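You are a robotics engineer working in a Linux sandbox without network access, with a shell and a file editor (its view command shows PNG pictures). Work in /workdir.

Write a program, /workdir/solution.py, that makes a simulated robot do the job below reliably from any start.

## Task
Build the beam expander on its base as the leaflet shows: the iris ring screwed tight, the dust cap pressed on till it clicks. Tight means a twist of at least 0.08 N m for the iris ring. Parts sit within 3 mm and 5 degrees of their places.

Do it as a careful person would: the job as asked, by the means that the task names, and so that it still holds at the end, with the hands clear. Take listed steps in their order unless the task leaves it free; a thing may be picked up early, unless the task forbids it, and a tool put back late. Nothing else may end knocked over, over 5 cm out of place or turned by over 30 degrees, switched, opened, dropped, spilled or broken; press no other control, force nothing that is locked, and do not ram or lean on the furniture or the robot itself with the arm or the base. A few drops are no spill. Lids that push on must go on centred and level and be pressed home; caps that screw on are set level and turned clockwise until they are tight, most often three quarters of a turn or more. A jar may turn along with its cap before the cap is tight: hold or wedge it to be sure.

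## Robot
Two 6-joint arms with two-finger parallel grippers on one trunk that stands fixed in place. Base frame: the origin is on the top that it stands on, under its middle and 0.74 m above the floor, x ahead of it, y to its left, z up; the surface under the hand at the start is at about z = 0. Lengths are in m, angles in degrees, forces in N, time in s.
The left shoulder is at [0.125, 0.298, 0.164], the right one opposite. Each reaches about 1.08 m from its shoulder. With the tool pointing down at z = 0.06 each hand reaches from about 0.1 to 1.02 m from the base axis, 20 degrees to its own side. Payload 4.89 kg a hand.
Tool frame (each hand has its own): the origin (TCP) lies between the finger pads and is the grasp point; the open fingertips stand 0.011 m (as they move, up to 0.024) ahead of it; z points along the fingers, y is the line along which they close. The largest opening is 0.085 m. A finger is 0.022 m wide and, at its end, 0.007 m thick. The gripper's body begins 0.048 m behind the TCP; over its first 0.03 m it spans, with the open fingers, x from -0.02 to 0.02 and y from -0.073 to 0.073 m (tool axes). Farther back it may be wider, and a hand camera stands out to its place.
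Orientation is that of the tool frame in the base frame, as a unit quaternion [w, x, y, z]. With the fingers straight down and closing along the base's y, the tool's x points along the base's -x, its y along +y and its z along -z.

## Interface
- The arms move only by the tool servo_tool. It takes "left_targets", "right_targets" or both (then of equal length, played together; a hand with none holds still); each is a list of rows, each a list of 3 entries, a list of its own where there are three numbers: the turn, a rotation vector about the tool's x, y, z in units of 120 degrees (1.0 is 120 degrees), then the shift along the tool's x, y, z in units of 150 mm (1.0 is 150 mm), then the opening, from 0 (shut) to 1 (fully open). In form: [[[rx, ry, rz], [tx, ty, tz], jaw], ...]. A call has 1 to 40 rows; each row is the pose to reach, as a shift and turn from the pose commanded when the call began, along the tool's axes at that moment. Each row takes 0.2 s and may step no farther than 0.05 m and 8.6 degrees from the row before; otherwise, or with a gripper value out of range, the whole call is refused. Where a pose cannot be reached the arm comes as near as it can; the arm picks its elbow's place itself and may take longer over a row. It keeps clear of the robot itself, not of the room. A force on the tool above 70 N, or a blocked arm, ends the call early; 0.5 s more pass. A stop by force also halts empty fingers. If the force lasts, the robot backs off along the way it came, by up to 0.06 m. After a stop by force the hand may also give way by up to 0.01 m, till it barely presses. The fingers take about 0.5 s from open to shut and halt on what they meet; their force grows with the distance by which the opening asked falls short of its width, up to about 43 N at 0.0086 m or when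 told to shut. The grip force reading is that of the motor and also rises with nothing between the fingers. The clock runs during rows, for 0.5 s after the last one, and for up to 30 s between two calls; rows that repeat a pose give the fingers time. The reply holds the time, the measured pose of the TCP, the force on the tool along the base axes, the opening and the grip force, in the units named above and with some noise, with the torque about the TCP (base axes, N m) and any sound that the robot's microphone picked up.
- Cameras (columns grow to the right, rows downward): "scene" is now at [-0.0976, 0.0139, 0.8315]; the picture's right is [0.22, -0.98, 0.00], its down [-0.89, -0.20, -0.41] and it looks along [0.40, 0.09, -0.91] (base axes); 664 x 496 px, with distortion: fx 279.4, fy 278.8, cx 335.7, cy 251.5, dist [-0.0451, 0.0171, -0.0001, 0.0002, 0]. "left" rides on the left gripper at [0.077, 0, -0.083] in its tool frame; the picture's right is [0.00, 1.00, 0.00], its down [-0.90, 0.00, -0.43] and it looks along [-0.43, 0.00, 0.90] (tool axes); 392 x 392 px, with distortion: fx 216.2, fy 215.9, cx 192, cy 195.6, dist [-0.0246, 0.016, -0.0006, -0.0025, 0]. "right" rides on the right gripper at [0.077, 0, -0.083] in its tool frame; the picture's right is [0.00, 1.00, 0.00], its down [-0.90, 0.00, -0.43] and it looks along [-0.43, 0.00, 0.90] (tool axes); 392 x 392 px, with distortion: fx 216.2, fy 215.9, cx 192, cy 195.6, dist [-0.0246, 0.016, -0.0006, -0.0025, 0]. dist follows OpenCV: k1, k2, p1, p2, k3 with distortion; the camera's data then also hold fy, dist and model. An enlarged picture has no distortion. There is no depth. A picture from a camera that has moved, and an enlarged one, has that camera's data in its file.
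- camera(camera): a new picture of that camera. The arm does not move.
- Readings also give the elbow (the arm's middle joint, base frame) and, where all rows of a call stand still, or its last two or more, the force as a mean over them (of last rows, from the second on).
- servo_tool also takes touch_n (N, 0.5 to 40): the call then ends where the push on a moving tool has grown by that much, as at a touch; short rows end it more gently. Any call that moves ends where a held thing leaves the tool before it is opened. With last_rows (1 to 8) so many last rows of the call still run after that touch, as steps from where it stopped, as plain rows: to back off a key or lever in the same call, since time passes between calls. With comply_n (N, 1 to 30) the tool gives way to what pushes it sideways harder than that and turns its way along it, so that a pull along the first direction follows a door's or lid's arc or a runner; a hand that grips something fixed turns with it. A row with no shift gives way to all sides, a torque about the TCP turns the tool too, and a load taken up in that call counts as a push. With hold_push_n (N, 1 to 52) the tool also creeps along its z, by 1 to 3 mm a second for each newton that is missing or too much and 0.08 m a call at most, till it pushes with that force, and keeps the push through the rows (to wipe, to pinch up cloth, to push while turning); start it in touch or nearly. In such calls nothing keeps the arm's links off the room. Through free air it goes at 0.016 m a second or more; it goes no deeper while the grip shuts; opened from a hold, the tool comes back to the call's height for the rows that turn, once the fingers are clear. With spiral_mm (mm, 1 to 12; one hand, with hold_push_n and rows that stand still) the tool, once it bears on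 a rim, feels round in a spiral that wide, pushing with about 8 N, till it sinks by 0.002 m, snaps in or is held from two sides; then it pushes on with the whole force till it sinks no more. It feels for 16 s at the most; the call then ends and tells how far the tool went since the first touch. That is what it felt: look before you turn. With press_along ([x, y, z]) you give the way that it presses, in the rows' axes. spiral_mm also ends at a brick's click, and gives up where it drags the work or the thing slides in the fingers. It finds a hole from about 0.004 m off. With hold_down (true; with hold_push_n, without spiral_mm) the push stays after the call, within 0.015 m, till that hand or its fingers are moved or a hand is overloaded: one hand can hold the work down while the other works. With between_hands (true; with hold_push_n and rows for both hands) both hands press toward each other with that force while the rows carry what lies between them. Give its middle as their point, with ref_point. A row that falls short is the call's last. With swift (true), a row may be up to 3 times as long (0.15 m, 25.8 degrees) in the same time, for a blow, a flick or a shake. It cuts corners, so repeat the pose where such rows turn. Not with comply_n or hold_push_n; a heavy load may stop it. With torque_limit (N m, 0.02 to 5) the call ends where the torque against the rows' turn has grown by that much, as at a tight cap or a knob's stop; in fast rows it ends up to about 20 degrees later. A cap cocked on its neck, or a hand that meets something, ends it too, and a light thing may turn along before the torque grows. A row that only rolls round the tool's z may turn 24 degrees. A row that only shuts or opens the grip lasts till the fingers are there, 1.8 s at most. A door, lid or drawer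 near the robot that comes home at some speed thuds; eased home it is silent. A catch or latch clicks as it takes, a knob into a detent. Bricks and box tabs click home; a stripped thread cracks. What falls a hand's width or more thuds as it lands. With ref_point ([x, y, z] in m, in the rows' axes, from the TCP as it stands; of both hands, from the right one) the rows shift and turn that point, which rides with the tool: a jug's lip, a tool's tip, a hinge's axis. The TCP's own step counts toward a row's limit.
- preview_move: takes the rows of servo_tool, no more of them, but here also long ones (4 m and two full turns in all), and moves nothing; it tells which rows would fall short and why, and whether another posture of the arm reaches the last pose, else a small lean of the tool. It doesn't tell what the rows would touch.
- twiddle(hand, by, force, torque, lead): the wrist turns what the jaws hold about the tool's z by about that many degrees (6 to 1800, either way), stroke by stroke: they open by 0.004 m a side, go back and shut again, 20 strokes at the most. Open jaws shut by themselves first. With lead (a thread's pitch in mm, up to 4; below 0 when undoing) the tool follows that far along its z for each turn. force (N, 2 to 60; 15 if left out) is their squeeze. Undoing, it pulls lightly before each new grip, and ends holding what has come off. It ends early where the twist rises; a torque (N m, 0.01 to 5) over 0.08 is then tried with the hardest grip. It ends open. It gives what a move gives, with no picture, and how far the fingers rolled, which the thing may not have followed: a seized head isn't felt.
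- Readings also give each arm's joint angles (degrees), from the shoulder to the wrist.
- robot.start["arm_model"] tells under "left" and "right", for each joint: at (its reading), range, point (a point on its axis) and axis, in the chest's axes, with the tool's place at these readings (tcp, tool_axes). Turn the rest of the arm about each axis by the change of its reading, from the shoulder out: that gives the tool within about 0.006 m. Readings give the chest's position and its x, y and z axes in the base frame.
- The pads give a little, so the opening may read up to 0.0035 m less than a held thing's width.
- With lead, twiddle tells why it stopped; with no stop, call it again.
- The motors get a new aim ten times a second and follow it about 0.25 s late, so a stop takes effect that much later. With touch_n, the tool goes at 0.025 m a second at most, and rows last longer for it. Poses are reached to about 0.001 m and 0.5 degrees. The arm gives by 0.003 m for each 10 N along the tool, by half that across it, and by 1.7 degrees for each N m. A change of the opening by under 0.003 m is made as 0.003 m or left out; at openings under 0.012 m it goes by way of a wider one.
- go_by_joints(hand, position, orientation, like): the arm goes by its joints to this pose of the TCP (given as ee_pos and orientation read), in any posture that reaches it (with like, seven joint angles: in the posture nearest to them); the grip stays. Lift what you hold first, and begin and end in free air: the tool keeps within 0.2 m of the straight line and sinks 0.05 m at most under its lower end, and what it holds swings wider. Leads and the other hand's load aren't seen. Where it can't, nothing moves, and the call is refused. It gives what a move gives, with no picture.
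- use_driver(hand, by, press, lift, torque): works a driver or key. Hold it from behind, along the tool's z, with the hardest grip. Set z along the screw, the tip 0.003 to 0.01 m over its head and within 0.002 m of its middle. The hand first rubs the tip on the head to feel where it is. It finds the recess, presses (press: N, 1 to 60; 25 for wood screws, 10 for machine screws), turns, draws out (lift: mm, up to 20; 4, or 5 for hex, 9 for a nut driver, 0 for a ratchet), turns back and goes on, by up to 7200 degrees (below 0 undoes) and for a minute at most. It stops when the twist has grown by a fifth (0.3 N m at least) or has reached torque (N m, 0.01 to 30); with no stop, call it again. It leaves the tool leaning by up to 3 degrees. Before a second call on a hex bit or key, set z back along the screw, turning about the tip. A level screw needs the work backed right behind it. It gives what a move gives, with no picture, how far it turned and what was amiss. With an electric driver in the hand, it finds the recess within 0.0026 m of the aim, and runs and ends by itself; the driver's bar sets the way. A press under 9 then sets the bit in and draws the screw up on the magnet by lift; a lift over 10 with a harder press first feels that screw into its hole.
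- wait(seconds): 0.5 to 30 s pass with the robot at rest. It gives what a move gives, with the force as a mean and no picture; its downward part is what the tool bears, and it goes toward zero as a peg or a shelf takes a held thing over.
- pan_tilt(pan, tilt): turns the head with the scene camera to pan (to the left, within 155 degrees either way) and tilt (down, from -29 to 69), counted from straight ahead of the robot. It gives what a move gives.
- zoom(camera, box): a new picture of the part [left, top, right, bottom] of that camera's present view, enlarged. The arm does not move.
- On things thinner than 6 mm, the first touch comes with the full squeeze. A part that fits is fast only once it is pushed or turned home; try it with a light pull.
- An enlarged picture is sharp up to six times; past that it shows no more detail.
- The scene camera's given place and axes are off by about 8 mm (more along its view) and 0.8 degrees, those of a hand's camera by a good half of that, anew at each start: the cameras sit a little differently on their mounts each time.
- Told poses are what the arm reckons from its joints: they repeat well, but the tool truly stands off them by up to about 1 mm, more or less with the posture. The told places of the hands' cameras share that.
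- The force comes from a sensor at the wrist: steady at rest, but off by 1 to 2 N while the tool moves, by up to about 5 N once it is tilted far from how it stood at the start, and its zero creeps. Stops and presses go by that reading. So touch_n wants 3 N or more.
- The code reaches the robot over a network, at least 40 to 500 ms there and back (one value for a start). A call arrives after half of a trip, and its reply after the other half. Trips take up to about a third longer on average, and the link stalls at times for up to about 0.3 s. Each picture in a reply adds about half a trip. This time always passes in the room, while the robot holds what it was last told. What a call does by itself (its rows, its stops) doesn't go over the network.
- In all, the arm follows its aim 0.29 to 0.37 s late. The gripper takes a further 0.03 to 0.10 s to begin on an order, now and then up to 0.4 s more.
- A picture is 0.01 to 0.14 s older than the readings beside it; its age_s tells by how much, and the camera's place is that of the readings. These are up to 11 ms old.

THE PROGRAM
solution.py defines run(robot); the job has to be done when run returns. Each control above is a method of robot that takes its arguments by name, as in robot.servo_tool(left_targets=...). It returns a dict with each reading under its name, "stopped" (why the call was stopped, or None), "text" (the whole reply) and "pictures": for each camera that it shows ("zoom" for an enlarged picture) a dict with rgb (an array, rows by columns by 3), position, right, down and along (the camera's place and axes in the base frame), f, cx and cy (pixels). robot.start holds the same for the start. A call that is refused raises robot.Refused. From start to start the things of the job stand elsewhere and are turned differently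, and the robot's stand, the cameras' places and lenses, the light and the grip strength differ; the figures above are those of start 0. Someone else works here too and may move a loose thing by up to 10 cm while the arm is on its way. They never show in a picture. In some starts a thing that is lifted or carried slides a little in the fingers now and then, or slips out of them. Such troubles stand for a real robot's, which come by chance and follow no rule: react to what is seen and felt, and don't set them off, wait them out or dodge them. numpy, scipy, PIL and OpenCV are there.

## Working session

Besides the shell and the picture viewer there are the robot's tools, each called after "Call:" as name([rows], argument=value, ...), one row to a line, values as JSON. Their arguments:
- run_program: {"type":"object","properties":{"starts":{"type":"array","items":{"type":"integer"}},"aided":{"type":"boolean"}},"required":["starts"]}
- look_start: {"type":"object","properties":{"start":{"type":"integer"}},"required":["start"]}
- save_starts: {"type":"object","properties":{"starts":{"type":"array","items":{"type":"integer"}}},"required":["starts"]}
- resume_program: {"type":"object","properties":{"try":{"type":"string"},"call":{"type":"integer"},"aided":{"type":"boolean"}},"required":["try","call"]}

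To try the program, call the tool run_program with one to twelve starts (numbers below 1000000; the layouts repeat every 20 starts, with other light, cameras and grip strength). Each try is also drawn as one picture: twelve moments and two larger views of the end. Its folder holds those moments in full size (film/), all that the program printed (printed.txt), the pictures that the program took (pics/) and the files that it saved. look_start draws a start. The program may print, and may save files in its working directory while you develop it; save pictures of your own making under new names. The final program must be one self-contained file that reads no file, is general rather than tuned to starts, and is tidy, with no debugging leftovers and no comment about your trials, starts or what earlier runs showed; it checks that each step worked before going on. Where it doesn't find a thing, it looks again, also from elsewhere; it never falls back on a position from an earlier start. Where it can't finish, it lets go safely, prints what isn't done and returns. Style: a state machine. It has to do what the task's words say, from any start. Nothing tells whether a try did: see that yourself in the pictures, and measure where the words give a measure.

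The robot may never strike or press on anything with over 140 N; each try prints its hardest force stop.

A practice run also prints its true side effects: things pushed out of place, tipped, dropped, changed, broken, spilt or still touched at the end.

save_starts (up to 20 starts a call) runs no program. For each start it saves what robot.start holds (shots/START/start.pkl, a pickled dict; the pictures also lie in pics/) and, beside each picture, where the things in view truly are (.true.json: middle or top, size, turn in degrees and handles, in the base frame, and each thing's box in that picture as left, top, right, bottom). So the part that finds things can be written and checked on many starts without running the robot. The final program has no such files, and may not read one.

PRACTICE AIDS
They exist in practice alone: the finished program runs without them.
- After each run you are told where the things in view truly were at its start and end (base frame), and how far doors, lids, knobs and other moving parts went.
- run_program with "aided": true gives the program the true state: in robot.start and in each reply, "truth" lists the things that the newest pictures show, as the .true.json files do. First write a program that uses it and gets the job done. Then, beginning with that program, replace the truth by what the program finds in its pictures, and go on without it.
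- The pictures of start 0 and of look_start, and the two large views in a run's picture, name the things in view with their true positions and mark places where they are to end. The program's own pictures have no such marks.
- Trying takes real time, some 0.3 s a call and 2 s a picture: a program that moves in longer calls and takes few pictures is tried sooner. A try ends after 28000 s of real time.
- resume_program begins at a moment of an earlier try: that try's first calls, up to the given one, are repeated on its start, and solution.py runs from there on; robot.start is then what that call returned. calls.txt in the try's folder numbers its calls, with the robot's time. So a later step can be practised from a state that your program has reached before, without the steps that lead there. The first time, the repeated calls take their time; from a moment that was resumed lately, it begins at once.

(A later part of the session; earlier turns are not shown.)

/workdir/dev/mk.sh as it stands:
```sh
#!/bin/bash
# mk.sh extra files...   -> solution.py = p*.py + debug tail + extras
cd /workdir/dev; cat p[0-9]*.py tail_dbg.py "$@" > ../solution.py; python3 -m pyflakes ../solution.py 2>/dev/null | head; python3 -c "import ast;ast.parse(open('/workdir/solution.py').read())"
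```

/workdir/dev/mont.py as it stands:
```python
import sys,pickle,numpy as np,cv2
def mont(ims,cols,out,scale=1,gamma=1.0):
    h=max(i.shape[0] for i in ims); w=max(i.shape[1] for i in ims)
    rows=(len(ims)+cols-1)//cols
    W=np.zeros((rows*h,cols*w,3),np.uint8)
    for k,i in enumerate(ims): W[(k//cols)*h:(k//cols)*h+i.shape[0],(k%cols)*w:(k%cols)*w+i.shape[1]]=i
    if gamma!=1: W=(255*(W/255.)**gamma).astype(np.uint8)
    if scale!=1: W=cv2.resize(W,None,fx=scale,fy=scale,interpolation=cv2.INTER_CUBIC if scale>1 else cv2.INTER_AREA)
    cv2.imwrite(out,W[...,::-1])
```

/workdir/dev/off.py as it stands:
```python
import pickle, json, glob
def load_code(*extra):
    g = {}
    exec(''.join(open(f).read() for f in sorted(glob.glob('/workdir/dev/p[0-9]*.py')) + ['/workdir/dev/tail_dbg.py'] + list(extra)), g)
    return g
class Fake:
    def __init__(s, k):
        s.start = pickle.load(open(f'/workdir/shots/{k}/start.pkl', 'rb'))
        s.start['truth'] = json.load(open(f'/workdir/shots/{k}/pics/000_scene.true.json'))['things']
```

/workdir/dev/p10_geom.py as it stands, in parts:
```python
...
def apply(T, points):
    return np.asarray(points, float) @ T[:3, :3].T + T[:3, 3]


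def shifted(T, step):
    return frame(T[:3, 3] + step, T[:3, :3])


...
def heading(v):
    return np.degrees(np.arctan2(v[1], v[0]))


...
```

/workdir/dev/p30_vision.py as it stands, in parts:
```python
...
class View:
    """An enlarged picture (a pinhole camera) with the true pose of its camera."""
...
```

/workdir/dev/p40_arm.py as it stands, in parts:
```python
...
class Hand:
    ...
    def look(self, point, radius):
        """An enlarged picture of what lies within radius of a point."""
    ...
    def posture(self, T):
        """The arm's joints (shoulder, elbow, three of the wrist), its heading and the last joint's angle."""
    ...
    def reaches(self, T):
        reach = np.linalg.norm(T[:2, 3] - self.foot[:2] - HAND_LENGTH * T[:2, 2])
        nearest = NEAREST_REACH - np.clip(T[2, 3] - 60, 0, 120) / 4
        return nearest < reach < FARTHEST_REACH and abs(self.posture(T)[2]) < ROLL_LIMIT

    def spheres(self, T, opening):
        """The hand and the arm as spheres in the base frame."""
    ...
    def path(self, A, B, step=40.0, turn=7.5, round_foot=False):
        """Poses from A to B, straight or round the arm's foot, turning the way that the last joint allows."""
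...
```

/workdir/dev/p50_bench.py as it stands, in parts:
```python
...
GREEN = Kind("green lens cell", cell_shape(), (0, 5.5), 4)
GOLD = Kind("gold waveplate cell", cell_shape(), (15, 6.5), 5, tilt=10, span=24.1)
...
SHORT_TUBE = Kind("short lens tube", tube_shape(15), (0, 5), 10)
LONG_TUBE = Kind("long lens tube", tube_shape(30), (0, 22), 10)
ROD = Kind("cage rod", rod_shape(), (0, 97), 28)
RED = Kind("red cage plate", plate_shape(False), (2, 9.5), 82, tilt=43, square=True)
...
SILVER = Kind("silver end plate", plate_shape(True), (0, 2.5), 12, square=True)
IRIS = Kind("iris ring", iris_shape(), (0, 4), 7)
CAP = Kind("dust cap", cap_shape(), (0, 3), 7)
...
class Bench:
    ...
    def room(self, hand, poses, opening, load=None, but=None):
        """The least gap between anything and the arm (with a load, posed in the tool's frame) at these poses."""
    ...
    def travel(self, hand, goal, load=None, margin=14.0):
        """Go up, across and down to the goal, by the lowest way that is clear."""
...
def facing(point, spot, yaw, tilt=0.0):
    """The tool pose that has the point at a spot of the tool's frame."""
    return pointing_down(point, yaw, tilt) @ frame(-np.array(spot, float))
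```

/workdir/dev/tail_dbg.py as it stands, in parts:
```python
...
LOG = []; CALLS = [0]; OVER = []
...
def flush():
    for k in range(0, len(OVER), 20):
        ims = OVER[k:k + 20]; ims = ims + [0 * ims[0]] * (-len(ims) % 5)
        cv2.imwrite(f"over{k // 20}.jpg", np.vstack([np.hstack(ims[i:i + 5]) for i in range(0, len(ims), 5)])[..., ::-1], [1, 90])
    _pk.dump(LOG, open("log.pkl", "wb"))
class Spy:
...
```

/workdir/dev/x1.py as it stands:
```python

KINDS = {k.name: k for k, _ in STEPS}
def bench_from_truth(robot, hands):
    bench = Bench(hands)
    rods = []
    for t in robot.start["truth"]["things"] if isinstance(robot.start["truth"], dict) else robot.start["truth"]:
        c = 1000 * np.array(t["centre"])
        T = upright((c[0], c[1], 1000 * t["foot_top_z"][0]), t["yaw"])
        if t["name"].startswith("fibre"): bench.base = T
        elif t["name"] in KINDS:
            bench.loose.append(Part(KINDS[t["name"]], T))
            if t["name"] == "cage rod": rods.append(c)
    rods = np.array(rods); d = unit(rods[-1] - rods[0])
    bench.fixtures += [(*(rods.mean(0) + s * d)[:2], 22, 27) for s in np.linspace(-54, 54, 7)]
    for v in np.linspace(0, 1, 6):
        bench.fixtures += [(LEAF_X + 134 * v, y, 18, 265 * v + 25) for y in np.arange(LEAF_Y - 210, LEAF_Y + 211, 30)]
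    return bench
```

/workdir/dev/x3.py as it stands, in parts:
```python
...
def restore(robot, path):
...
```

Call:
run_program(starts=[3], aided=true)

```text
start 3: the program ran to its end; ended at 256 s after 151 calls; force stops 0; side effects: none; picture: runs/010_start3/film.png
truly, at the start (base frame, m): fibre port base middle [0.277, -0.005, 0.027], turned 106.0 degrees; cage rod middle [0.373, 0.2, 0.067], turned -102.0 degrees; cage rod middle [0.365, 0.167, 0.067], turned -102.0 degrees; cage rod middle [0.358, 0.133, 0.067], turned -102.0 degrees; cage rod middle [0.351, 0.1, 0.067], turned -102.0 degrees; green lens cell middle [0.169, 0.078, 0.007], turned 119.0 degrees; short lens tube middle [0.248, 0.233, 0.008], turned -56.0 degrees; red cage plate middle [0.204, 0.139, 0.006], turned -7.0 degrees; gold waveplate cell middle [0.161, -0.072, 0.007], turned -58.0 degrees; long lens tube middle [0.402, -0.082, 0.015], turned -102.0 degrees; blue cage plate middle [0.27, -0.318, 0.006], turned -37.0 degrees; purple lens cell middle [0.189, -0.242, 0.007], turned -55.0 degrees; short lens tube middle [0.139, -0.122, 0.008], turned 84.0 degrees; silver end plate middle [0.393, 0.001, 0.01], turned -148.0 degrees; iris ring middle [0.347, -0.162, 0.011], turned 109.0 degrees; dust cap middle [0.292, -0.166, 0.007], turned -177.0 degrees
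truly, at the end (base frame, m): fibre port base middle [0.277, -0.005, 0.027], turned 106.0 degrees; cage rod middle [0.258, 0.005, 0.089], turned -134.0 degrees; cage rod middle [0.265, -0.004, 0.11], turned -63.0 degrees; cage rod middle [0.381, -0.061, 0.003], turned 84.0 degrees; cage rod middle [0.288, 0.013, 0.089], turned -89.0 degrees; green lens cell middle [0.278, -0.005, 0.056], turned 104.0 degrees; short lens tube middle [0.278, -0.005, 0.062], turned -75.0 degrees; red cage plate middle [0.204, 0.139, 0.006], turned -7.0 degrees; gold waveplate cell middle [0.161, -0.072, 0.007], turned -58.0 degrees; long lens tube middle [0.402, -0.082, 0.015], turned -102.0 degrees; blue cage plate middle [0.27, -0.318, 0.006], turned -37.0 degrees; purple lens cell middle [0.189, -0.242, 0.007], turned -55.0 degrees; short lens tube middle [0.139, -0.122, 0.008], turned 84.0 degrees; silver end plate middle [0.393, 0.001, 0.01], turned -148.0 degrees; iris ring middle [0.347, -0.162, 0.011], turned 109.0 degrees; dust cap middle [0.292, -0.166, 0.007], turned -177.0 degrees
005, 0.089], -134.0, 0, [0.026, 0.151])
STATE 4 at call 117
pick cage rod right rating 19.5 yaw 78
  above [358.41 134.58   4.08] at [358.42 134.67   3.98] both [358.4  134.56   4.48] -102.0 true ([0.358, 0.133, 0.067], -102.0, 0, [0.004, 0.129])
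[124 t212] grip True: p [357.7 133.2 126.1] F [0.1 0.2 0.6] M [-0.06 -0.01  0.02] w 6.1 
[125 t214] lifted: p [358.4 133.  168.6] F [-0.1  0.6  0.3] M [-0.09 -0.04  0.  ] w 6.1 
  in hand: before [-0.32 -0.25 24.62  0.65 -0.03] after [-0.84  0.06 24.62  1.54  0.1 ]
place cage rod rating 15.9 yaw 17
[127 t219] at tower: p [319.5  -7.7 278.9] F [-0.3  0.4 -0.4] M [-0.06 -0.04  0.02] w 6.1 
  in hand again [-0.65  0.09 24.63  1.34  0.  ]
  tower moved [ 0.58 -0.12  0.18] -0.12 score 0.5
  aim error [ 0.19  1.12 31.04] [ 0.1  -0.17 -0.2 ]
[130 t222] hover: p [296.2 -14.6 177.5] F [0.3 0.  0. ] M [0.01 0.02 0.03] w 6.1 
[131 t224] touched True: p [296.2 -15.5 175.7] F [0.1 0.3 0.4] M [-0.03 -0.03  0.03] w 6.1 stopped in row 6 (right hand): the force on the tool changed by as muc
  short by [ 0.19  0.22 29.24]
[132 t225] released: p [296.2 -15.5 175.6] F [ 0.1  0.5 -0.1] M [-0.06 -0.01  0.03] w 14.1 
  tower moved [-0.09 -0.    0.01] 0.01 score 0.44
  true ([0.265, -0.004, 0.11], -64.0, 19, [0.05, 0.17])
STATE 5 at call 134
pick cage rod right rating 20.0 yaw 48
  above [352.02 101.27   4.11] at [351.47 101.31   4.01] both [352.06 101.29   3.83] -102.0 true ([0.351, 0.1, 0.067], -102.0, 0, [0.004, 0.129])
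[141 t238] grip True: p [350.9 100.3 125.3] F [0.  0.4 0.4] M [-0.05 -0.02  0.02] w 6.1 
[142 t240] lifted: p [350.9 100.4 168.2] F [ 0.3  0.1 -0.1] M [-0.01  0.03  0.01] w 6.1 
  in hand: before [-0.58 -0.26 24.47  0.82  0.13] after [-0.3   0.05 24.48  0.16  0.12]
place cage rod rating 7.6 yaw 62
[144 t243] at tower: p [300.2  35.4 278.8] F [ 0.1  1.2 -0.5] M [-0.16 -0.01  0.01] w 6.1 
  in hand again [-0.29  0.08 24.49  0.01 -0.  ]
  tower moved [-0.35 -0.02  0.11] -0.24 score 0.48
  aim error [ 0.26  0.34 30.97] [ 0.07 -0.1  -0.11]
[147 t246] hover: p [287.5  13.2 177.4] F [-0.1  0.5  0.1] M [-0.07 -0.01  0.01] w 6.1 
[148 t251] touched True: p [287.6  13.4 147.6] F [0.2 0.7 1.7] M [-0.05  0.04  0.02] w 6.1 stopped in row 21 (right hand): the force on the tool changed by as mu
  short by [0.15 0.42 1.17]
[149 t252] released: p [287.6  13.3 147.6] F [0.3 0.5 0.8] M [-0.06  0.01  0.02] w 14.1 
  tower moved [-0.12  0.15 -0.01] 0.1 score 0.45
  true ([0.288, 0.013, 0.089], -89.0, 0, [0.026, 0.151])
STATE 6 at call 151
```

```bash
cd /workdir; cat runs/010_start3/printed.txt | cut -c1-220; ls runs/010_start3
```

```text
[25 t55] calibrated: p [296.9   0.4 114.1] F [ 0.3  0.4 -0.2] M [-0.05  0.06 -0.02] w 85.1 
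[277.71  -5.22  -0.23] 106.53061703365745 [ 76.36  -2.38 -83.66] [-0.51  0.16  0.21]
[49 t107] calibrated: p [262.2   6.6 113.8] F [ 0.1  0.8 -0.2] M [-0.1   0.01  0.01] w 85.1 
[277.32  -5.56  -0.22] 106.43181711036824 [ 76.15   2.2  -74.62] [ 0.04 -0.32 -0.02]
STATE 0 at call 49
pick green lens cell right rating 19.9 yaw 59
  above [168.47  77.5   -0.35] at [168.52  77.55  -0.13] both [168.45  77.45   0.  ] 119.0 true ([0.169, 0.078, 0.007], 119.0, 0, [0.0, 0.014])
[56 t117] grip True: p [167.9  77.6  29.7] F [0.3 0.6 0.8] M [-0.08  0.05  0.01] w 25.3 
[57 t118] lifted: p [167.8  77.3  54.8] F [0.2 0.3 0.2] M [-0.04  0.02  0.  ] w 25.3 
  in hand: before [-0.25 -0.46 24.2   0.04 -0.07] after [-0.39  0.09 24.26  0.03 -0.22]
place green lens cell rating 20.0 yaw 46
[59 t122] at tower: p [301.3  18.9  91.3] F [0.  0.3 0.1] M [-0.04 -0.02  0.02] w 24.9 
  in hand again [-0.58  0.38 24.27 -0.98  0.23]
  tower moved [ 0.24  0.02 -0.23] 0.06 score 0.9
  aim error [ 0.03 -0.17  6.5 ] [0.09 0.3  0.05]
[62 t124] hover: p [277.4  -6.8  85.8] F [0.1 0.2 0.7] M [-0.03  0.    0.03] w 24.9 
[63 t126] touched True: p [277.   -6.3  81.4] F [0.2 0.4 1. ] M [-0.04  0.01  0.02] w 24.9 stopped in row 8 (right hand): the force on the tool changed by as muc
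  short by [-0.1   0.32  2.1 ]
[64 t127] released: p [276.9  -6.3  81.4] F [0.2 0.6 0.2] M [-0.08  0.02  0.02] w 34.0 
  tower moved [-0.17  0.02 -0.06] -0.04 score 0.79
  true ([0.278, -0.006, 0.056], 104.0, 0, [0.049, 0.063])
STATE 1 at call 66
pick short lens tube right rating 20.0 yaw 64
  above [248.17 233.45  -0.3 ] at [248.44 233.54  -0.25] both [248.25 233.39  -0.04] -56.0 true ([0.248, 0.233, 0.008], -56.0, 0, [0.0, 0.015])
[73 t138] grip True: p [248.6 233.2  28.9] F [0.1 0.3 0.2] M [-0.04 -0.01  0.02] w 30.0 
[74 t140] lifted: p [248.2 233.4  53.7] F [ 0.6  0.5 -0.3] M [-0.07  0.08  0.01] w 30.0 
  in hand: before [-0.01  0.29 23.94 -0.02  0.25] after [-0.44  0.06 23.96  1.35  0.28]
place short lens tube rating 20.0 yaw 46
[76 t143] at tower: p [302.8  21.7 100.3] F [ 0.2  0.7 -0.1] M [-0.09  0.02  0.01] w 30.0 
  in hand again [-0.48  0.07 23.98  1.54  0.25]
  tower moved [ 0.14  0.21 -0.03] -0.0 score 0.82
  aim error [-0.47  0.13 13.05] [ 0.05  0.24 -0.3 ]
[79 t146] hover: p [277.4  -5.2  95.5] F [0.2 0.2 0. ] M [-0.05  0.02  0.01] w 30.0 
[80 t150] touched True: p [277.8  -5.4  82.7] F [0.3 0.3 0.4] M [-0.04  0.03  0.02] w 30.0 stopped in row 17 (right hand): the force on the tool changed by as mu
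  short by [-0.07 -0.07  0.25]
[81 t151] released: p [277.8  -5.4  82.6] F [0.1 0.4 0.1] M [-0.04  0.01  0.03] w 38.4 
  tower moved [-0.27 -0.25 -0.25] 0.03 score 0.77
  true ([0.277, -0.006, 0.062], -75.0, 0, [0.054, 0.069])
STATE 2 at call 83
pick cage rod right rating 19.6 yaw 78
  above [372.67 201.19   4.1 ] at [372.61 201.29   4.03] both [372.71 201.17   4.4 ] -102.0 true ([0.373, 0.2, 0.067], -102.0, 0, [0.004, 0.129])
[90 t163] grip True: p [371.8 200.7 125.9] F [0.6 0.4 0.1] M [-0.1  -0.04  0.03] w 6.1 
[91 t165] lifted: p [371.7 200.2 168.2] F [ 0.2  0.5 -0.4] M [-0.07  0.02  0.  ] w 6.1 
  in hand: before [ 0.41 -0.71 24.51  0.83  0.14] after [ 0.04 -0.29 24.51  1.8  -0.12]
place cage rod rating 20.0 yaw 46
[93 t168] at tower: p [276.2  23.  197.1] F [ 0.   0.1 -0.5] M [-0.01 -0.01  0.02] w 6.1 
  in hand again [ 0.58  0.1  24.54  0.59  0.01]
  tower moved [ 0.27  0.07 -0.16] -0.07 score 0.75
  aim error [ 0.22 -0.08 30.72] [-0.18 -0.17  0.11]
[96 t170] hover: p [259.4   5.5 177.3] F [-0.1  0.3 -0.1] M [-0.04 -0.02  0.02] w 6.1 
[97 t175] touched True: p [259.4   5.  147.6] F [-0.6  0.8  0.2] M [-0.06 -0.07  0.02] w 6.1 stopped in row 21 (right hand): the force on the tool changed by as mu
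  short by [ 0.22 -0.58  1.02]
[98 t176] released: p [259.4   5.  147.6] F [-0.4  0.6 -0.3] M [-0.09 -0.06  0.02] w 14.1 
  tower moved [ 0.06  0.14 -0.16] 0.01 score 0.73
  true ([0.259, 0.005, 0.089], -134.0, 0, [0.026, 0.151])
STATE 3 at call 100
pick cage rod right rating 19.5 yaw 78
  above [365.42 168.02   4.07] at [365.38 167.82   3.94] both [365.45 168.04   3.94] -102.0 true ([0.365, 0.167, 0.067], -102.0, 0, [0.004, 0.129])
[107 t187] grip True: p [365.1 166.8 126.2] F [-0.2  0.4  0. ] M [-0.09 -0.04  0.03] w 6.1 
[108 t189] lifted: p [364.6 166.4 169. ] F [ 0.1  0.4 -0.6] M [-0.07  0.    0.02] w 6.1 
  in hand: before [-0.22  0.04 25.27  0.53  0.17] after [-0.65  0.08 25.27  1.3   0.08]
place cage rod rating 16.4 yaw -254
[110 t193] at tower: p [261.    0.1 279.7] F [0.2 0.1 0.2] M [-0.02  0.03  0.01] w 6.1 
  in hand again [-0.64  0.02 25.28  1.35  0.06]
  tower moved [-0.63  0.2  -0.22] 0.01 score 0.75
  aim error [ 0.28  0.5  30.94] [0.19 0.17 0.15]
[113 t197] hover: p [267.5 -23.7 177.9] F [ 0.1 -0.3 -0.2] M [0.04 0.   0.03] w 6.1 
[114 t198] touched True: p [267.7 -23.9 176. ] F [-0.2  0.3  0.9] M [-0.03 -0.03  0.03] w 6.1 stopped in row 5 (right hand): the force on the tool changed by as muc
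  short by [ 0.48  0.3  29.04]
[115 t200] released: p [267.7 -23.9 176. ] F [0.  0.3 0.6] M [-0.06 -0.02  0.03] w 14.1 
  tower moved [ 0.25 -0.04 -0.03] 0.21 score 0.6
  true ([0.259, 0.005, 0.089], -134.0, 0, [0.026, 0.151])
STATE 4 at call 117
pick cage rod right rating 19.5 yaw 78
  above [358.41 134.58   4.08] at [358.42 134.67   3.98] both [358.4  134.56   4.48] -102.0 true ([0.358, 0.133, 0.067], -102.0, 0, [0.004, 0.129])
[124 t212] grip True: p [357.7 133.2 126.1] F [0.1 0.2 0.6] M [-0.06 -0.01  0.02] w 6.1 
[125 t214] lifted: p [358.4 133.  168.6] F [-0.1  0.6  0.3] M [-0.09 -0.04  0.  ] w 6.1 
  in hand: before [-0.32 -0.25 24.62  0.65 -0.03] after [-0.84  0.06 24.62  1.54  0.1 ]
place cage rod rating 15.9 yaw 17
[127 t219] at tower: p [319.5  -7.7 278.9] F [-0.3  0.4 -0.4] M [-0.06 -0.04  0.02] w 6.1 
  in hand again [-0.65  0.09 24.63  1.34  0.  ]
  tower moved [ 0.58 -0.12  0.18] -0.12 score 0.5
  aim error [ 0.19  1.12 31.04] [ 0.1  -0.17 -0.2 ]
[130 t222] hover: p [296.2 -14.6 177.5] F [0.3 0.  0. ] M [0.01 0.02 0.03] w 6.1 
[131 t224] touched True: p [296.2 -15.5 175.7] F [0.1 0.3 0.4] M [-0.03 -0.03  0.03] w 6.1 stopped in row 6 (right hand): the force on the tool changed by as muc
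  short by [ 0.19  0.22 29.24]
[132 t225] released: p [296.2 -15.5 175.6] F [ 0.1  0.5 -0.1] M [-0.06 -0.01  0.03] w 14.1 
  tower moved [-0.09 -0.    0.01] 0.01 score 0.44
  true ([0.265, -0.004, 0.11], -64.0, 19, [0.05, 0.17])
STATE 5 at call 134
pick cage rod right rating 20.0 yaw 48
  above [352.02 101.27   4.11] at [351.47 101.31   4.01] both [352.06 101.29   3.83] -102.0 true ([0.351, 0.1, 0.067], -102.0, 0, [0.004, 0.129])
[141 t238] grip True: p [350.9 100.3 125.3] F [0.  0.4 0.4] M [-0.05 -0.02  0.02] w 6.1 
[142 t240] lifted: p [350.9 100.4 168.2] F [ 0.3  0.1 -0.1] M [-0.01  0.03  0.01] w 6.1 
  in hand: before [-0.58 -0.26 24.47  0.82  0.13] after [-0.3   0.05 24.48  0.16  0.12]
place cage rod rating 7.6 yaw 62
[144 t243] at tower: p [300.2  35.4 278.8] F [ 0.1  1.2 -0.5] M [-0.16 -0.01  0.01] w 6.1 
  in hand again [-0.29  0.08 24.49  0.01 -0.  ]
  tower moved [-0.35 -0.02  0.11] -0.24 score 0.48
  aim error [ 0.26  0.34 30.97] [ 0.07 -0.1  -0.11]
[147 t246] hover: p [287.5  13.2 177.4] F [-0.1  0.5  0.1] M [-0.07 -0.01  0.01] w 6.1 
[148 t251] touched True: p [287.6  13.4 147.6] F [0.2 0.7 1.7] M [-0.05  0.04  0.02] w 6.1 stopped in row 21 (right hand): the force on the tool changed by as mu
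  short by [0.15 0.42 1.17]
[149 t252] released: p [287.6  13.3 147.6] F [0.3 0.5 0.8] M [-0.06  0.01  0.02] w 14.1 
  tower moved [-0.12  0.15 -0.01] 0.1 score 0.45
  true ([0.288, 0.013, 0.089], -89.0, 0, [0.026, 0.151])
STATE 6 at call 151
calls.txt
film
film.png
log.pkl
over0.jpg
over1.jpg
pics
printed.txt
solution.py
state0.pkl
state1.pkl
state2.pkl
state3.pkl
state4.pkl
state5.pkl
state6.pkl
```

View /workdir/runs/010_start3/over0.jpg

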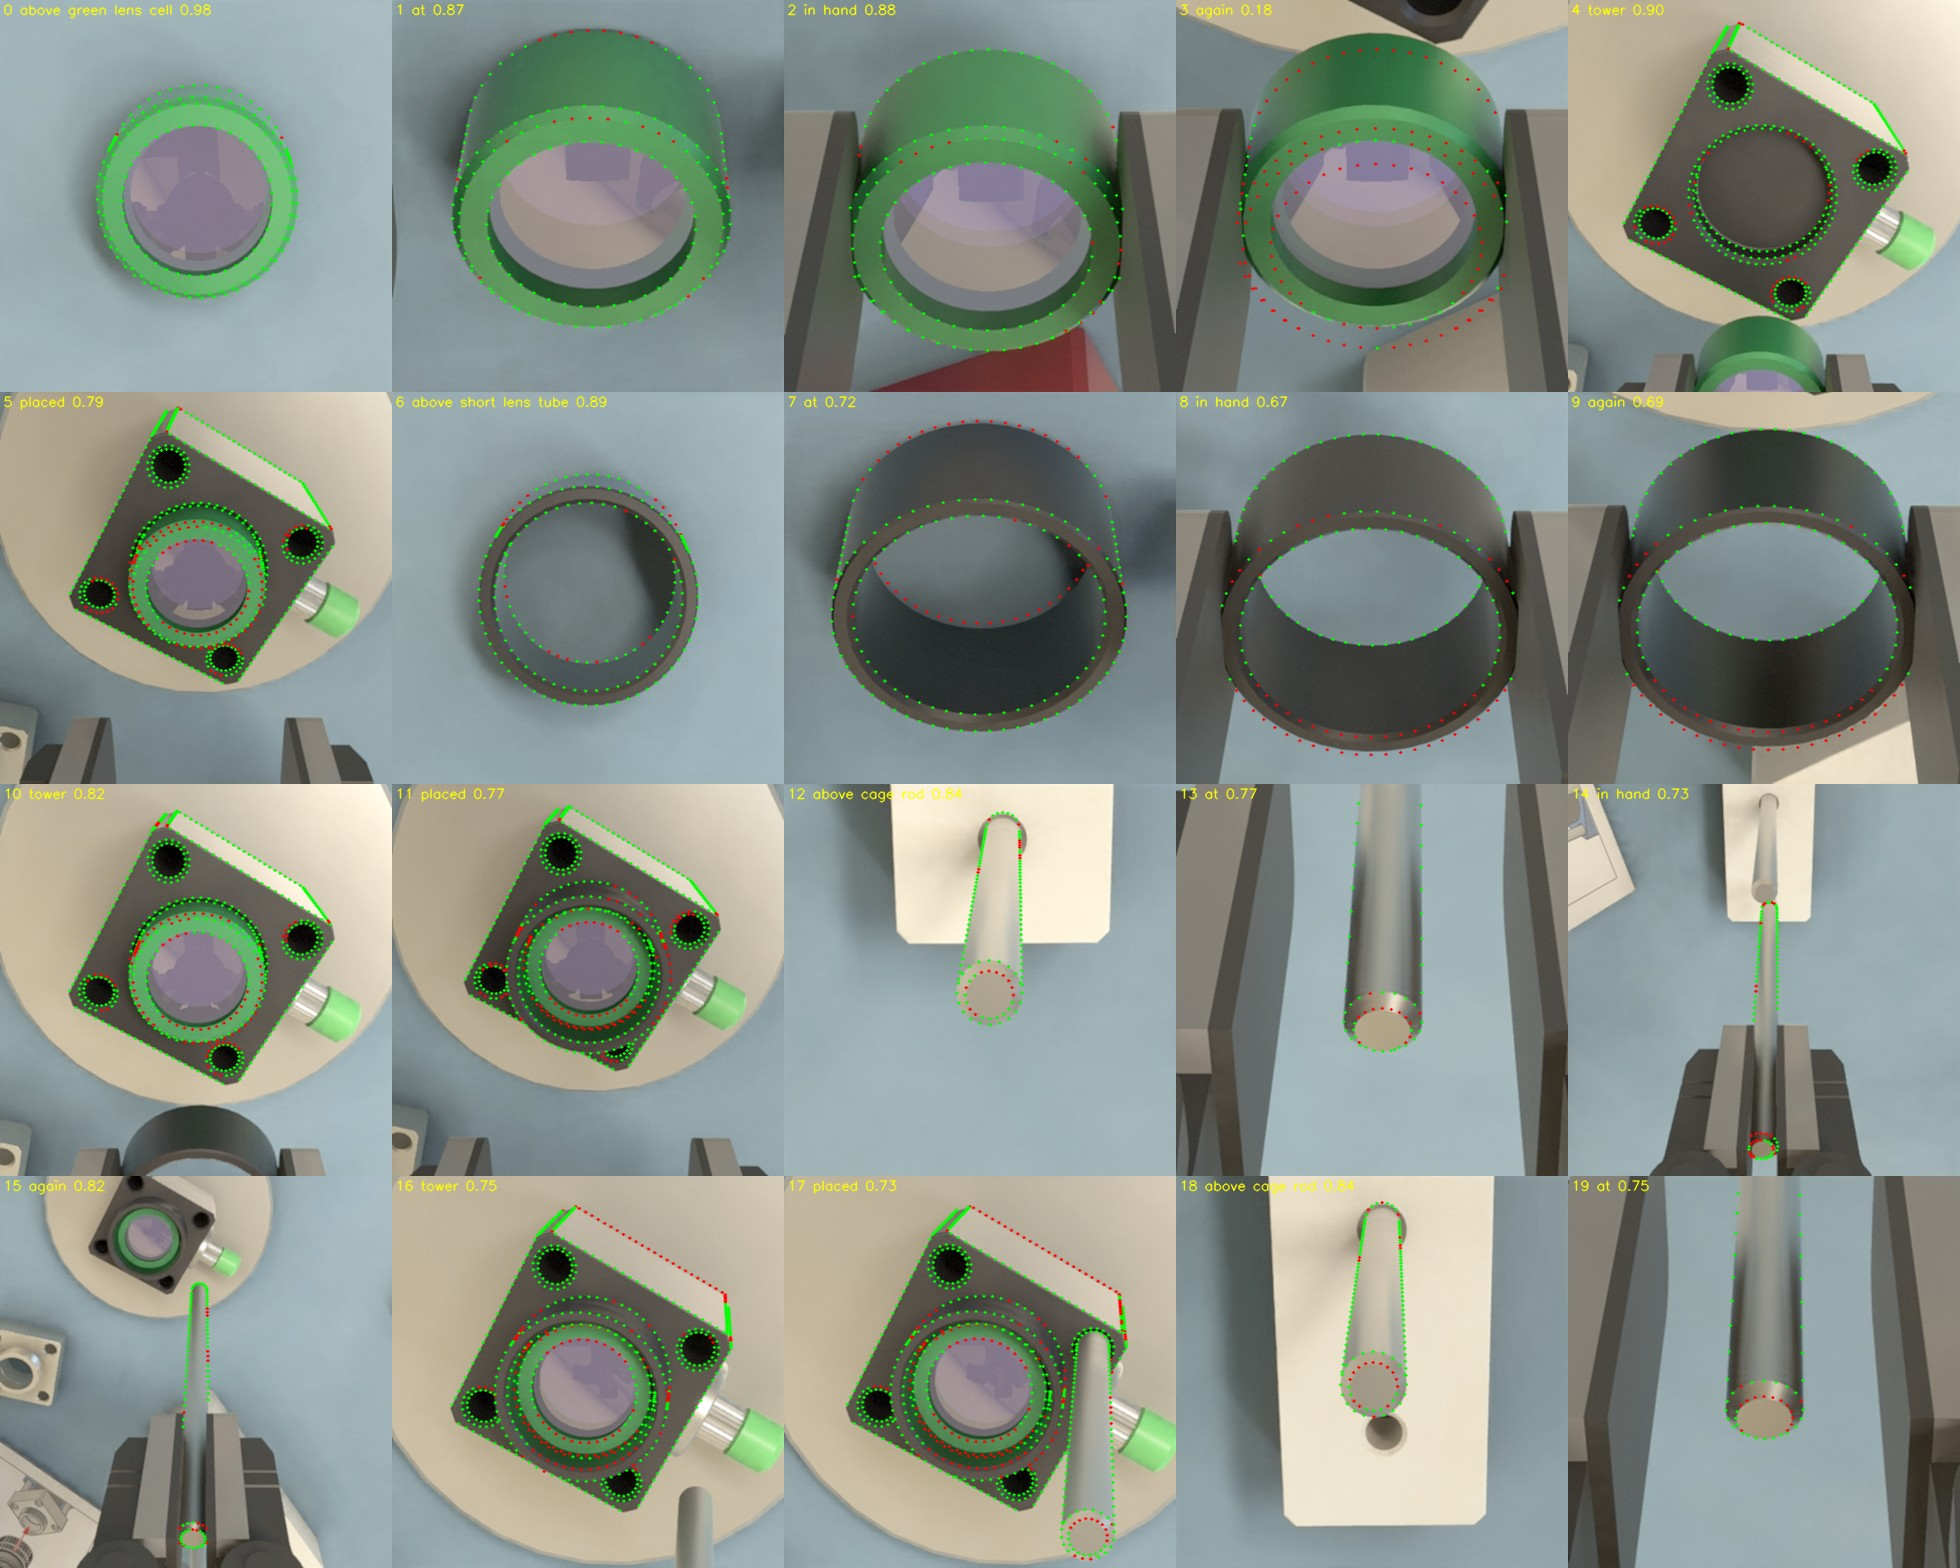

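```bash
cd /workdir/dev; cat > x5.py <<'E'
def run(robot):
    robot = Spy(robot)
    bench, k = restore(robot, "/workdir/runs/010_start3/state0.pkl")
    hand = bench.hands[0]
    try:
        for kind in (GREEN, GOLD, SHORT_TUBE, LONG_TUBE, RED, SILVER, IRIS, CAP, ROD):
            part = next(p for p in bench.loose if p.kind is kind)
            top = apply(part.pose, (kind.shape.height - 6) * Z)
            nat = heading(top - hand.foot)
            for spot, turn, tilt in (((70, 0, 50), 0, 0), ((0, 0, 30), 0, 0), ((0, 0, 30), 120, 0), ((0, 0, 30), -120, 0), ((0, 0, 40), 0, -25), ((0, 0, 40), -90, -25), ((0, 0, 40), 90, -25)):
                T = facing(top, spot, nat + turn, tilt)
                if hand.reaches(T) and bench.room(hand, [T], 85, but=None) > 8:
                    bench.travel(hand, T)
                    hand.look(top, kind.radius + 5); LOG[-1].update(kind=kind.name, pose=part.pose)
                    print(kind.name, spot, turn, tilt)
    finally:
        flush()
E
./mk.sh x1.py x3.py x5.py; sed -n 45,52p ../runs/010_start3/calls.txt; wc -l ../runs/010_start3/calls.txt
```

```text
45 99.4 s zoom
46 103.3 s servo_tool
47 103.4 s zoom
48 107.1 s servo_tool
49 107.2 s zoom
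50 111.5 s servo_tool
51 111.5 s zoom
52 112.9 s servo_tool
151 ../runs/010_start3/calls.txt
```

Call:
resume_program(try="010_start3", call=49, aided=true)

```text
start 3: the program crashed; ended at 126 s after 9 calls; force stops 0; side effects: none; picture: runs/011_start3/film.png
truly, at the start (base frame, m): fibre port base middle [0.277, -0.005, 0.027], turned 106.0 degrees; cage rod middle [0.373, 0.2, 0.067], turned -102.0 degrees; cage rod middle [0.365, 0.167, 0.067], turned -102.0 degrees; cage rod middle [0.358, 0.133, 0.067], turned -102.0 degrees; cage rod middle [0.351, 0.1, 0.067], turned -102.0 degrees; green lens cell middle [0.169, 0.078, 0.007], turned 119.0 degrees; short lens tube middle [0.248, 0.233, 0.008], turned -56.0 degrees; red cage plate middle [0.204, 0.139, 0.006], turned -7.0 degrees; gold waveplate cell middle [0.161, -0.072, 0.007], turned -58.0 degrees; long lens tube middle [0.402, -0.082, 0.015], turned -102.0 degrees; blue cage plate middle [0.27, -0.318, 0.006], turned -37.0 degrees; purple lens cell middle [0.189, -0.242, 0.007], turned -55.0 degrees; short lens tube middle [0.139, -0.122, 0.008], turned 84.0 degrees; silver end plate middle [0.393, 0.001, 0.01], turned -148.0 degrees; iris ring middle [0.347, -0.162, 0.011], turned 109.0 degrees; dust cap middle [0.292, -0.166, 0.007], turned -177.0 degrees
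truly, at the end (base frame, m): fibre port base middle [0.277, -0.005, 0.027], turned 106.0 degrees; cage rod middle [0.373, 0.2, 0.067], turned -102.0 degrees; cage rod middle [0.365, 0.167, 0.067], turned -102.0 degrees; cage rod middle [0.358, 0.133, 0.067], turned -102.0 degrees; cage rod middle [0.351, 0.1, 0.067], turned -102.0 degrees; green lens cell middle [0.169, 0.078, 0.007], turned 119.0 degrees; short lens tube middle [0.248, 0.233, 0.008], turned -56.0 degrees; red cage plate middle [0.204, 0.139, 0.006], turned -7.0 degrees; gold waveplate cell middle [0.161, -0.072, 0.007], turned -58.0 degrees; blue cage plate middle [0.27, -0.318, 0.006], turned -37.0 degrees; purple lens cell middle [0.189, -0.242, 0.007], turned -55.0 degrees; short lens tube middle [0.139, -0.122, 0.008], turned 84.0 degrees; silver end plate middle [0.393, 0.001, 0.01], turned -148.0 degrees; iris ring middle [0.347, -0.162, 0.011], turned 109.0 degrees; dust cap middle [0.292, -0.166, 0.007], turned -177.0 degrees; rod stand middle [0.362, 0.15, 0.013], turned -102.0 degrees
green lens cell (70, 0, 50) 0 0
green lens cell (0, 0, 30) 0 0
green lens cell (0, 0, 30) 120 0
green lens cell (0, 0, 30) -120 0
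Traceback (most recent call last):
  File "solution.py", line 1084, in run
    bench.travel(hand, T)
    ~~~~~~~~~~~~^^^^^^^^^
  File "solution.py", line 781, in travel
    raise Trouble(f"the {hand.side} arm has no clear way")
<run_path>.Trouble: the right arm has no clear way
```

```bash
cd /workdir/dev; cat > t6.py <<'E'
from off import *
globals().update(load_code('x1.py','x3.py'))
r=Fake(3); bench,k=restore(r,'/workdir/runs/010_start3/state0.pkl'); hand=bench.hands[0]
part = next(p for p in bench.loose if p.kind is GREEN)
top = apply(part.pose, 8 * Z); nat = heading(top - hand.foot)
A=facing(top,(0,0,30),nat-120,0)
for turn in (0,-90,90):
  B=facing(top,(0,0,40),nat+turn,-25)
  print(hand.reaches(B),bench.room(hand,[B],85))
  for h in (0,60,200):
    poses=hand.path(shifted(A,h*Z),shifted(B,h*Z),25,12)
    print([(int(hand.reaches(T)),round(hand.posture(T)[2]),round(bench.room(hand,[T],85))) for T in poses])
print(hand.spheres(A,85)[20:])
E
python3 t6.py
```

```text
True 17.571687361709014
[(1, 102, 14), (1, 96, 15), (1, 88, 10), (1, 80, 3), (1, 71, -4), (1, 62, -10), (1, 53, -13), (1, 44, -13), (1, 34, -9), (1, 24, -5), (1, 14, 2), (1, 3, 13), (1, -7, 16), (1, -15, 17), (1, -18, 18)]
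[(1, 102, 22), (1, 96, 17), (1, 88, 10), (1, 80, 3), (1, 71, -4), (1, 62, -10), (1, 53, -13), (1, 44, -13), (1, 34, -9), (1, 24, -5), (1, 14, 2), (1, 3, 13), (1, -7, 26), (1, -15, 37), (1, -18, 42)]
[(1, 102, 22), (1, 96, 17), (1, 88, 10), (1, 80, 3), (1, 71, -4), (1, 62, -10), (1, 53, -13), (1, 44, -13), (1, 34, -9), (1, 24, -5), (1, 14, 2), (1, 3, 13), (1, -7, 26), (1, -15, 37), (1, -18, 42)]
True -70.91374898500496
[(1, 104, 15), (1, 102, 7), (1, 98, -11), (1, 95, -30), (1, 92, -50), (1, 89, -65), (1, 88, -71)]
[(1, 104, 18), (1, 102, 7), (1, 98, -11), (1, 95, -30), (1, 92, -50), (1, 89, -65), (1, 88, -71)]
[(1, 104, 18), (1, 102, 7), (1, 98, -11), (1, 95, -30), (1, 92, -50), (1, 89, -65), (1, 88, -71)]
True 18.47219136302164
[(1, 102, 14), (1, 95, 14), (1, 85, 15), (1, 75, 12), (1, 65, 9), (1, 54, 6), (1, 43, 4), (1, 33, 5), (1, 22, 8), (1, 10, 13), (1, -1, 15), (1, -13, 17), (1, -25, 22), (1, -37, 26), (1, -49, 27), (1, -61, 24), (1, -73, 22), (1, -86, 19), (1, -98, 18), (1, -109, 18), (1, -117, 18), (1, -120, 18)]
[(1, 102, 22), (1, 95, 20), (1, 85, 16), (1, 75, 12), (1, 65, 9), (1, 54, 6), (1, 43, 4), (1, 33, 5), (1, 22, 8), (1, 10, 13), (1, -1, 20), (1, -13, 29), (1, -25, 39), (1, -37, 50), (1, -49, 60), (1, -61, 69), (1, -73, 75), (1, -86, 78), (1, -98, 78), (1, -109, 70), (1, -117, 56), (1, -120, 51)]
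[(1, 102, 22), (1, 95, 20), (1, 85, 16), (1, 75, 12), (1, 65, 9), (1, 54, 6), (1, 43, 4), (1, 33, 5), (1, 22, 8), (1, 10, 13), (1, -1, 20), (1, -13, 29), (1, -25, 39), (1, -37, 50), (1, -49, 60), (1, -61, 70), (1, -73, 78), (1, -86, 83), (1, -98, 83), (1, -109, 83), (1, -117, 83), (1, -120, 83)]
[[ 130.57  113.03  150.     14.  ]
 [ 169.     78.    280.     52.  ]
 [ 145.85   33.68  280.     52.  ]
 [ 122.69  -10.63  280.     52.  ]
 [ 122.69  -10.63  280.     52.  ]
 [ 162.28  -31.32  280.     52.  ]
 [ 201.87  -52.    280.     52.  ]
 [ 241.46  -72.68  280.     52.  ]
 [ 241.46  -72.68  280.     48.  ]
 [ 223.97 -106.16  321.35   48.  ]
 [ 206.48 -139.63  362.69   48.  ]
 [ 188.99 -173.11  404.04   48.  ]
 [ 171.5  -206.58  445.39   48.  ]
 [ 154.01 -240.06  486.73   48.  ]
 [ 136.52 -273.53  528.08   48.  ]
 [ 119.03 -307.01  569.43   48.  ]
 [   0.27 -244.96  569.43   62.  ]
 [  -9.57 -263.79  501.86   62.  ]
 [ -19.41 -282.62  434.29   62.  ]
 [ -29.25 -301.45  366.71   62.  ]]
```

```bash
cd /workdir/dev; python3 - <<'E'
s=open('x5.py').read()
s=s.replace("                    bench.travel(hand, T)\n","                    try: bench.travel(hand, T)\n                    except Trouble as e: print(e); continue\n")
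s=s.replace("print(kind.name, spot, turn, tilt)","pass")
open('x5.py','w').write(s)
E
./mk.sh x1.py x3.py x5.py
```

```text
(no output)
```

Call:
resume_program(try="010_start3", call=49)

```text
start 3: the program ran to its end; ended at 339 s after 98 calls; force stops 0; side effects: none; picture: runs/012_start3/film.png
truly, at the start (base frame, m): fibre port base middle [0.277, -0.005, 0.027], turned 106.0 degrees; cage rod middle [0.373, 0.2, 0.067], turned -102.0 degrees; cage rod middle [0.365, 0.167, 0.067], turned -102.0 degrees; cage rod middle [0.358, 0.133, 0.067], turned -102.0 degrees; cage rod middle [0.351, 0.1, 0.067], turned -102.0 degrees; green lens cell middle [0.169, 0.078, 0.007], turned 119.0 degrees; short lens tube middle [0.248, 0.233, 0.008], turned -56.0 degrees; red cage plate middle [0.204, 0.139, 0.006], turned -7.0 degrees; gold waveplate cell middle [0.161, -0.072, 0.007], turned -58.0 degrees; long lens tube middle [0.402, -0.082, 0.015], turned -102.0 degrees; blue cage plate middle [0.27, -0.318, 0.006], turned -37.0 degrees; purple lens cell middle [0.189, -0.242, 0.007], turned -55.0 degrees; short lens tube middle [0.139, -0.122, 0.008], turned 84.0 degrees; silver end plate middle [0.393, 0.001, 0.01], turned -148.0 degrees; iris ring middle [0.347, -0.162, 0.011], turned 109.0 degrees; dust cap middle [0.292, -0.166, 0.007], turned -177.0 degrees
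truly, at the end (base frame, m): fibre port base middle [0.277, -0.005, 0.027], turned 106.0 degrees; cage rod middle [0.373, 0.2, 0.067], turned -102.0 degrees; cage rod middle [0.365, 0.167, 0.067], turned -102.0 degrees; cage rod middle [0.358, 0.133, 0.067], turned -102.0 degrees; cage rod middle [0.351, 0.1, 0.067], turned -102.0 degrees; green lens cell middle [0.169, 0.078, 0.007], turned 119.0 degrees; short lens tube middle [0.248, 0.233, 0.008], turned -56.0 degrees; red cage plate middle [0.204, 0.139, 0.006], turned -7.0 degrees; gold waveplate cell middle [0.161, -0.072, 0.007], turned -58.0 degrees; long lens tube middle [0.402, -0.082, 0.015], turned -102.0 degrees; blue cage plate middle [0.27, -0.318, 0.006], turned -37.0 degrees; purple lens cell middle [0.189, -0.242, 0.007], turned -55.0 degrees; short lens tube middle [0.106, -0.162, 0.008], turned 84.0 degrees; silver end plate middle [0.393, 0.001, 0.01], turned -148.0 degrees; iris ring middle [0.347, -0.162, 0.011], turned 109.0 degrees; dust cap middle [0.292, -0.166, 0.007], turned -177.0 degrees
the right arm has no clear way
```

```bash
cd /workdir/dev; cat > t7.py <<'E'
from off import *
import sys
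from mont import mont
globals().update(load_code('x1.py','x3.py'))
def views(run):
    L=pickle.load(open(f'/workdir/runs/{run}/log.pkl','rb'))
    for l in L:
        l['view']=View(dict(rgb=l['rgb'],f=l['f'],cx=l['centre'][0],cy=l['centre'][1]),l['camera'],l['tool'])
    return L
if __name__=='__main__':
  L=views('012_start3')
  names=list(dict.fromkeys(l['kind'] for l in L))
  print([(n,sum(l['kind']==n for l in L)) for n in names])
  def pick(n,idx): 
    V=[l for l in L if l['kind']==n]; return [V[i]['rgb'] for i in idx if -len(V)<=i<len(V)]
  mont(pick('gold waveplate cell',[0,1,-1])+pick('long lens tube',[0,1,-1])+pick('red cage plate',[0,1,-1]),3,'/workdir/pics/a.png',1.5,0.7)
  mont(pick('silver end plate',[0,1,-1])+pick('iris ring',[0,1,-1])+pick('dust cap',[0,1,-1]),3,'/workdir/pics/b.png',1.5,0.8)
E
python3 t7.py
```

```text
[('green lens cell', 5), ('gold waveplate cell', 4), ('short lens tube', 6), ('long lens tube', 3), ('red cage plate', 5), ('silver end plate', 2), ('iris ring', 6), ('dust cap', 5), ('cage rod', 7)]
```

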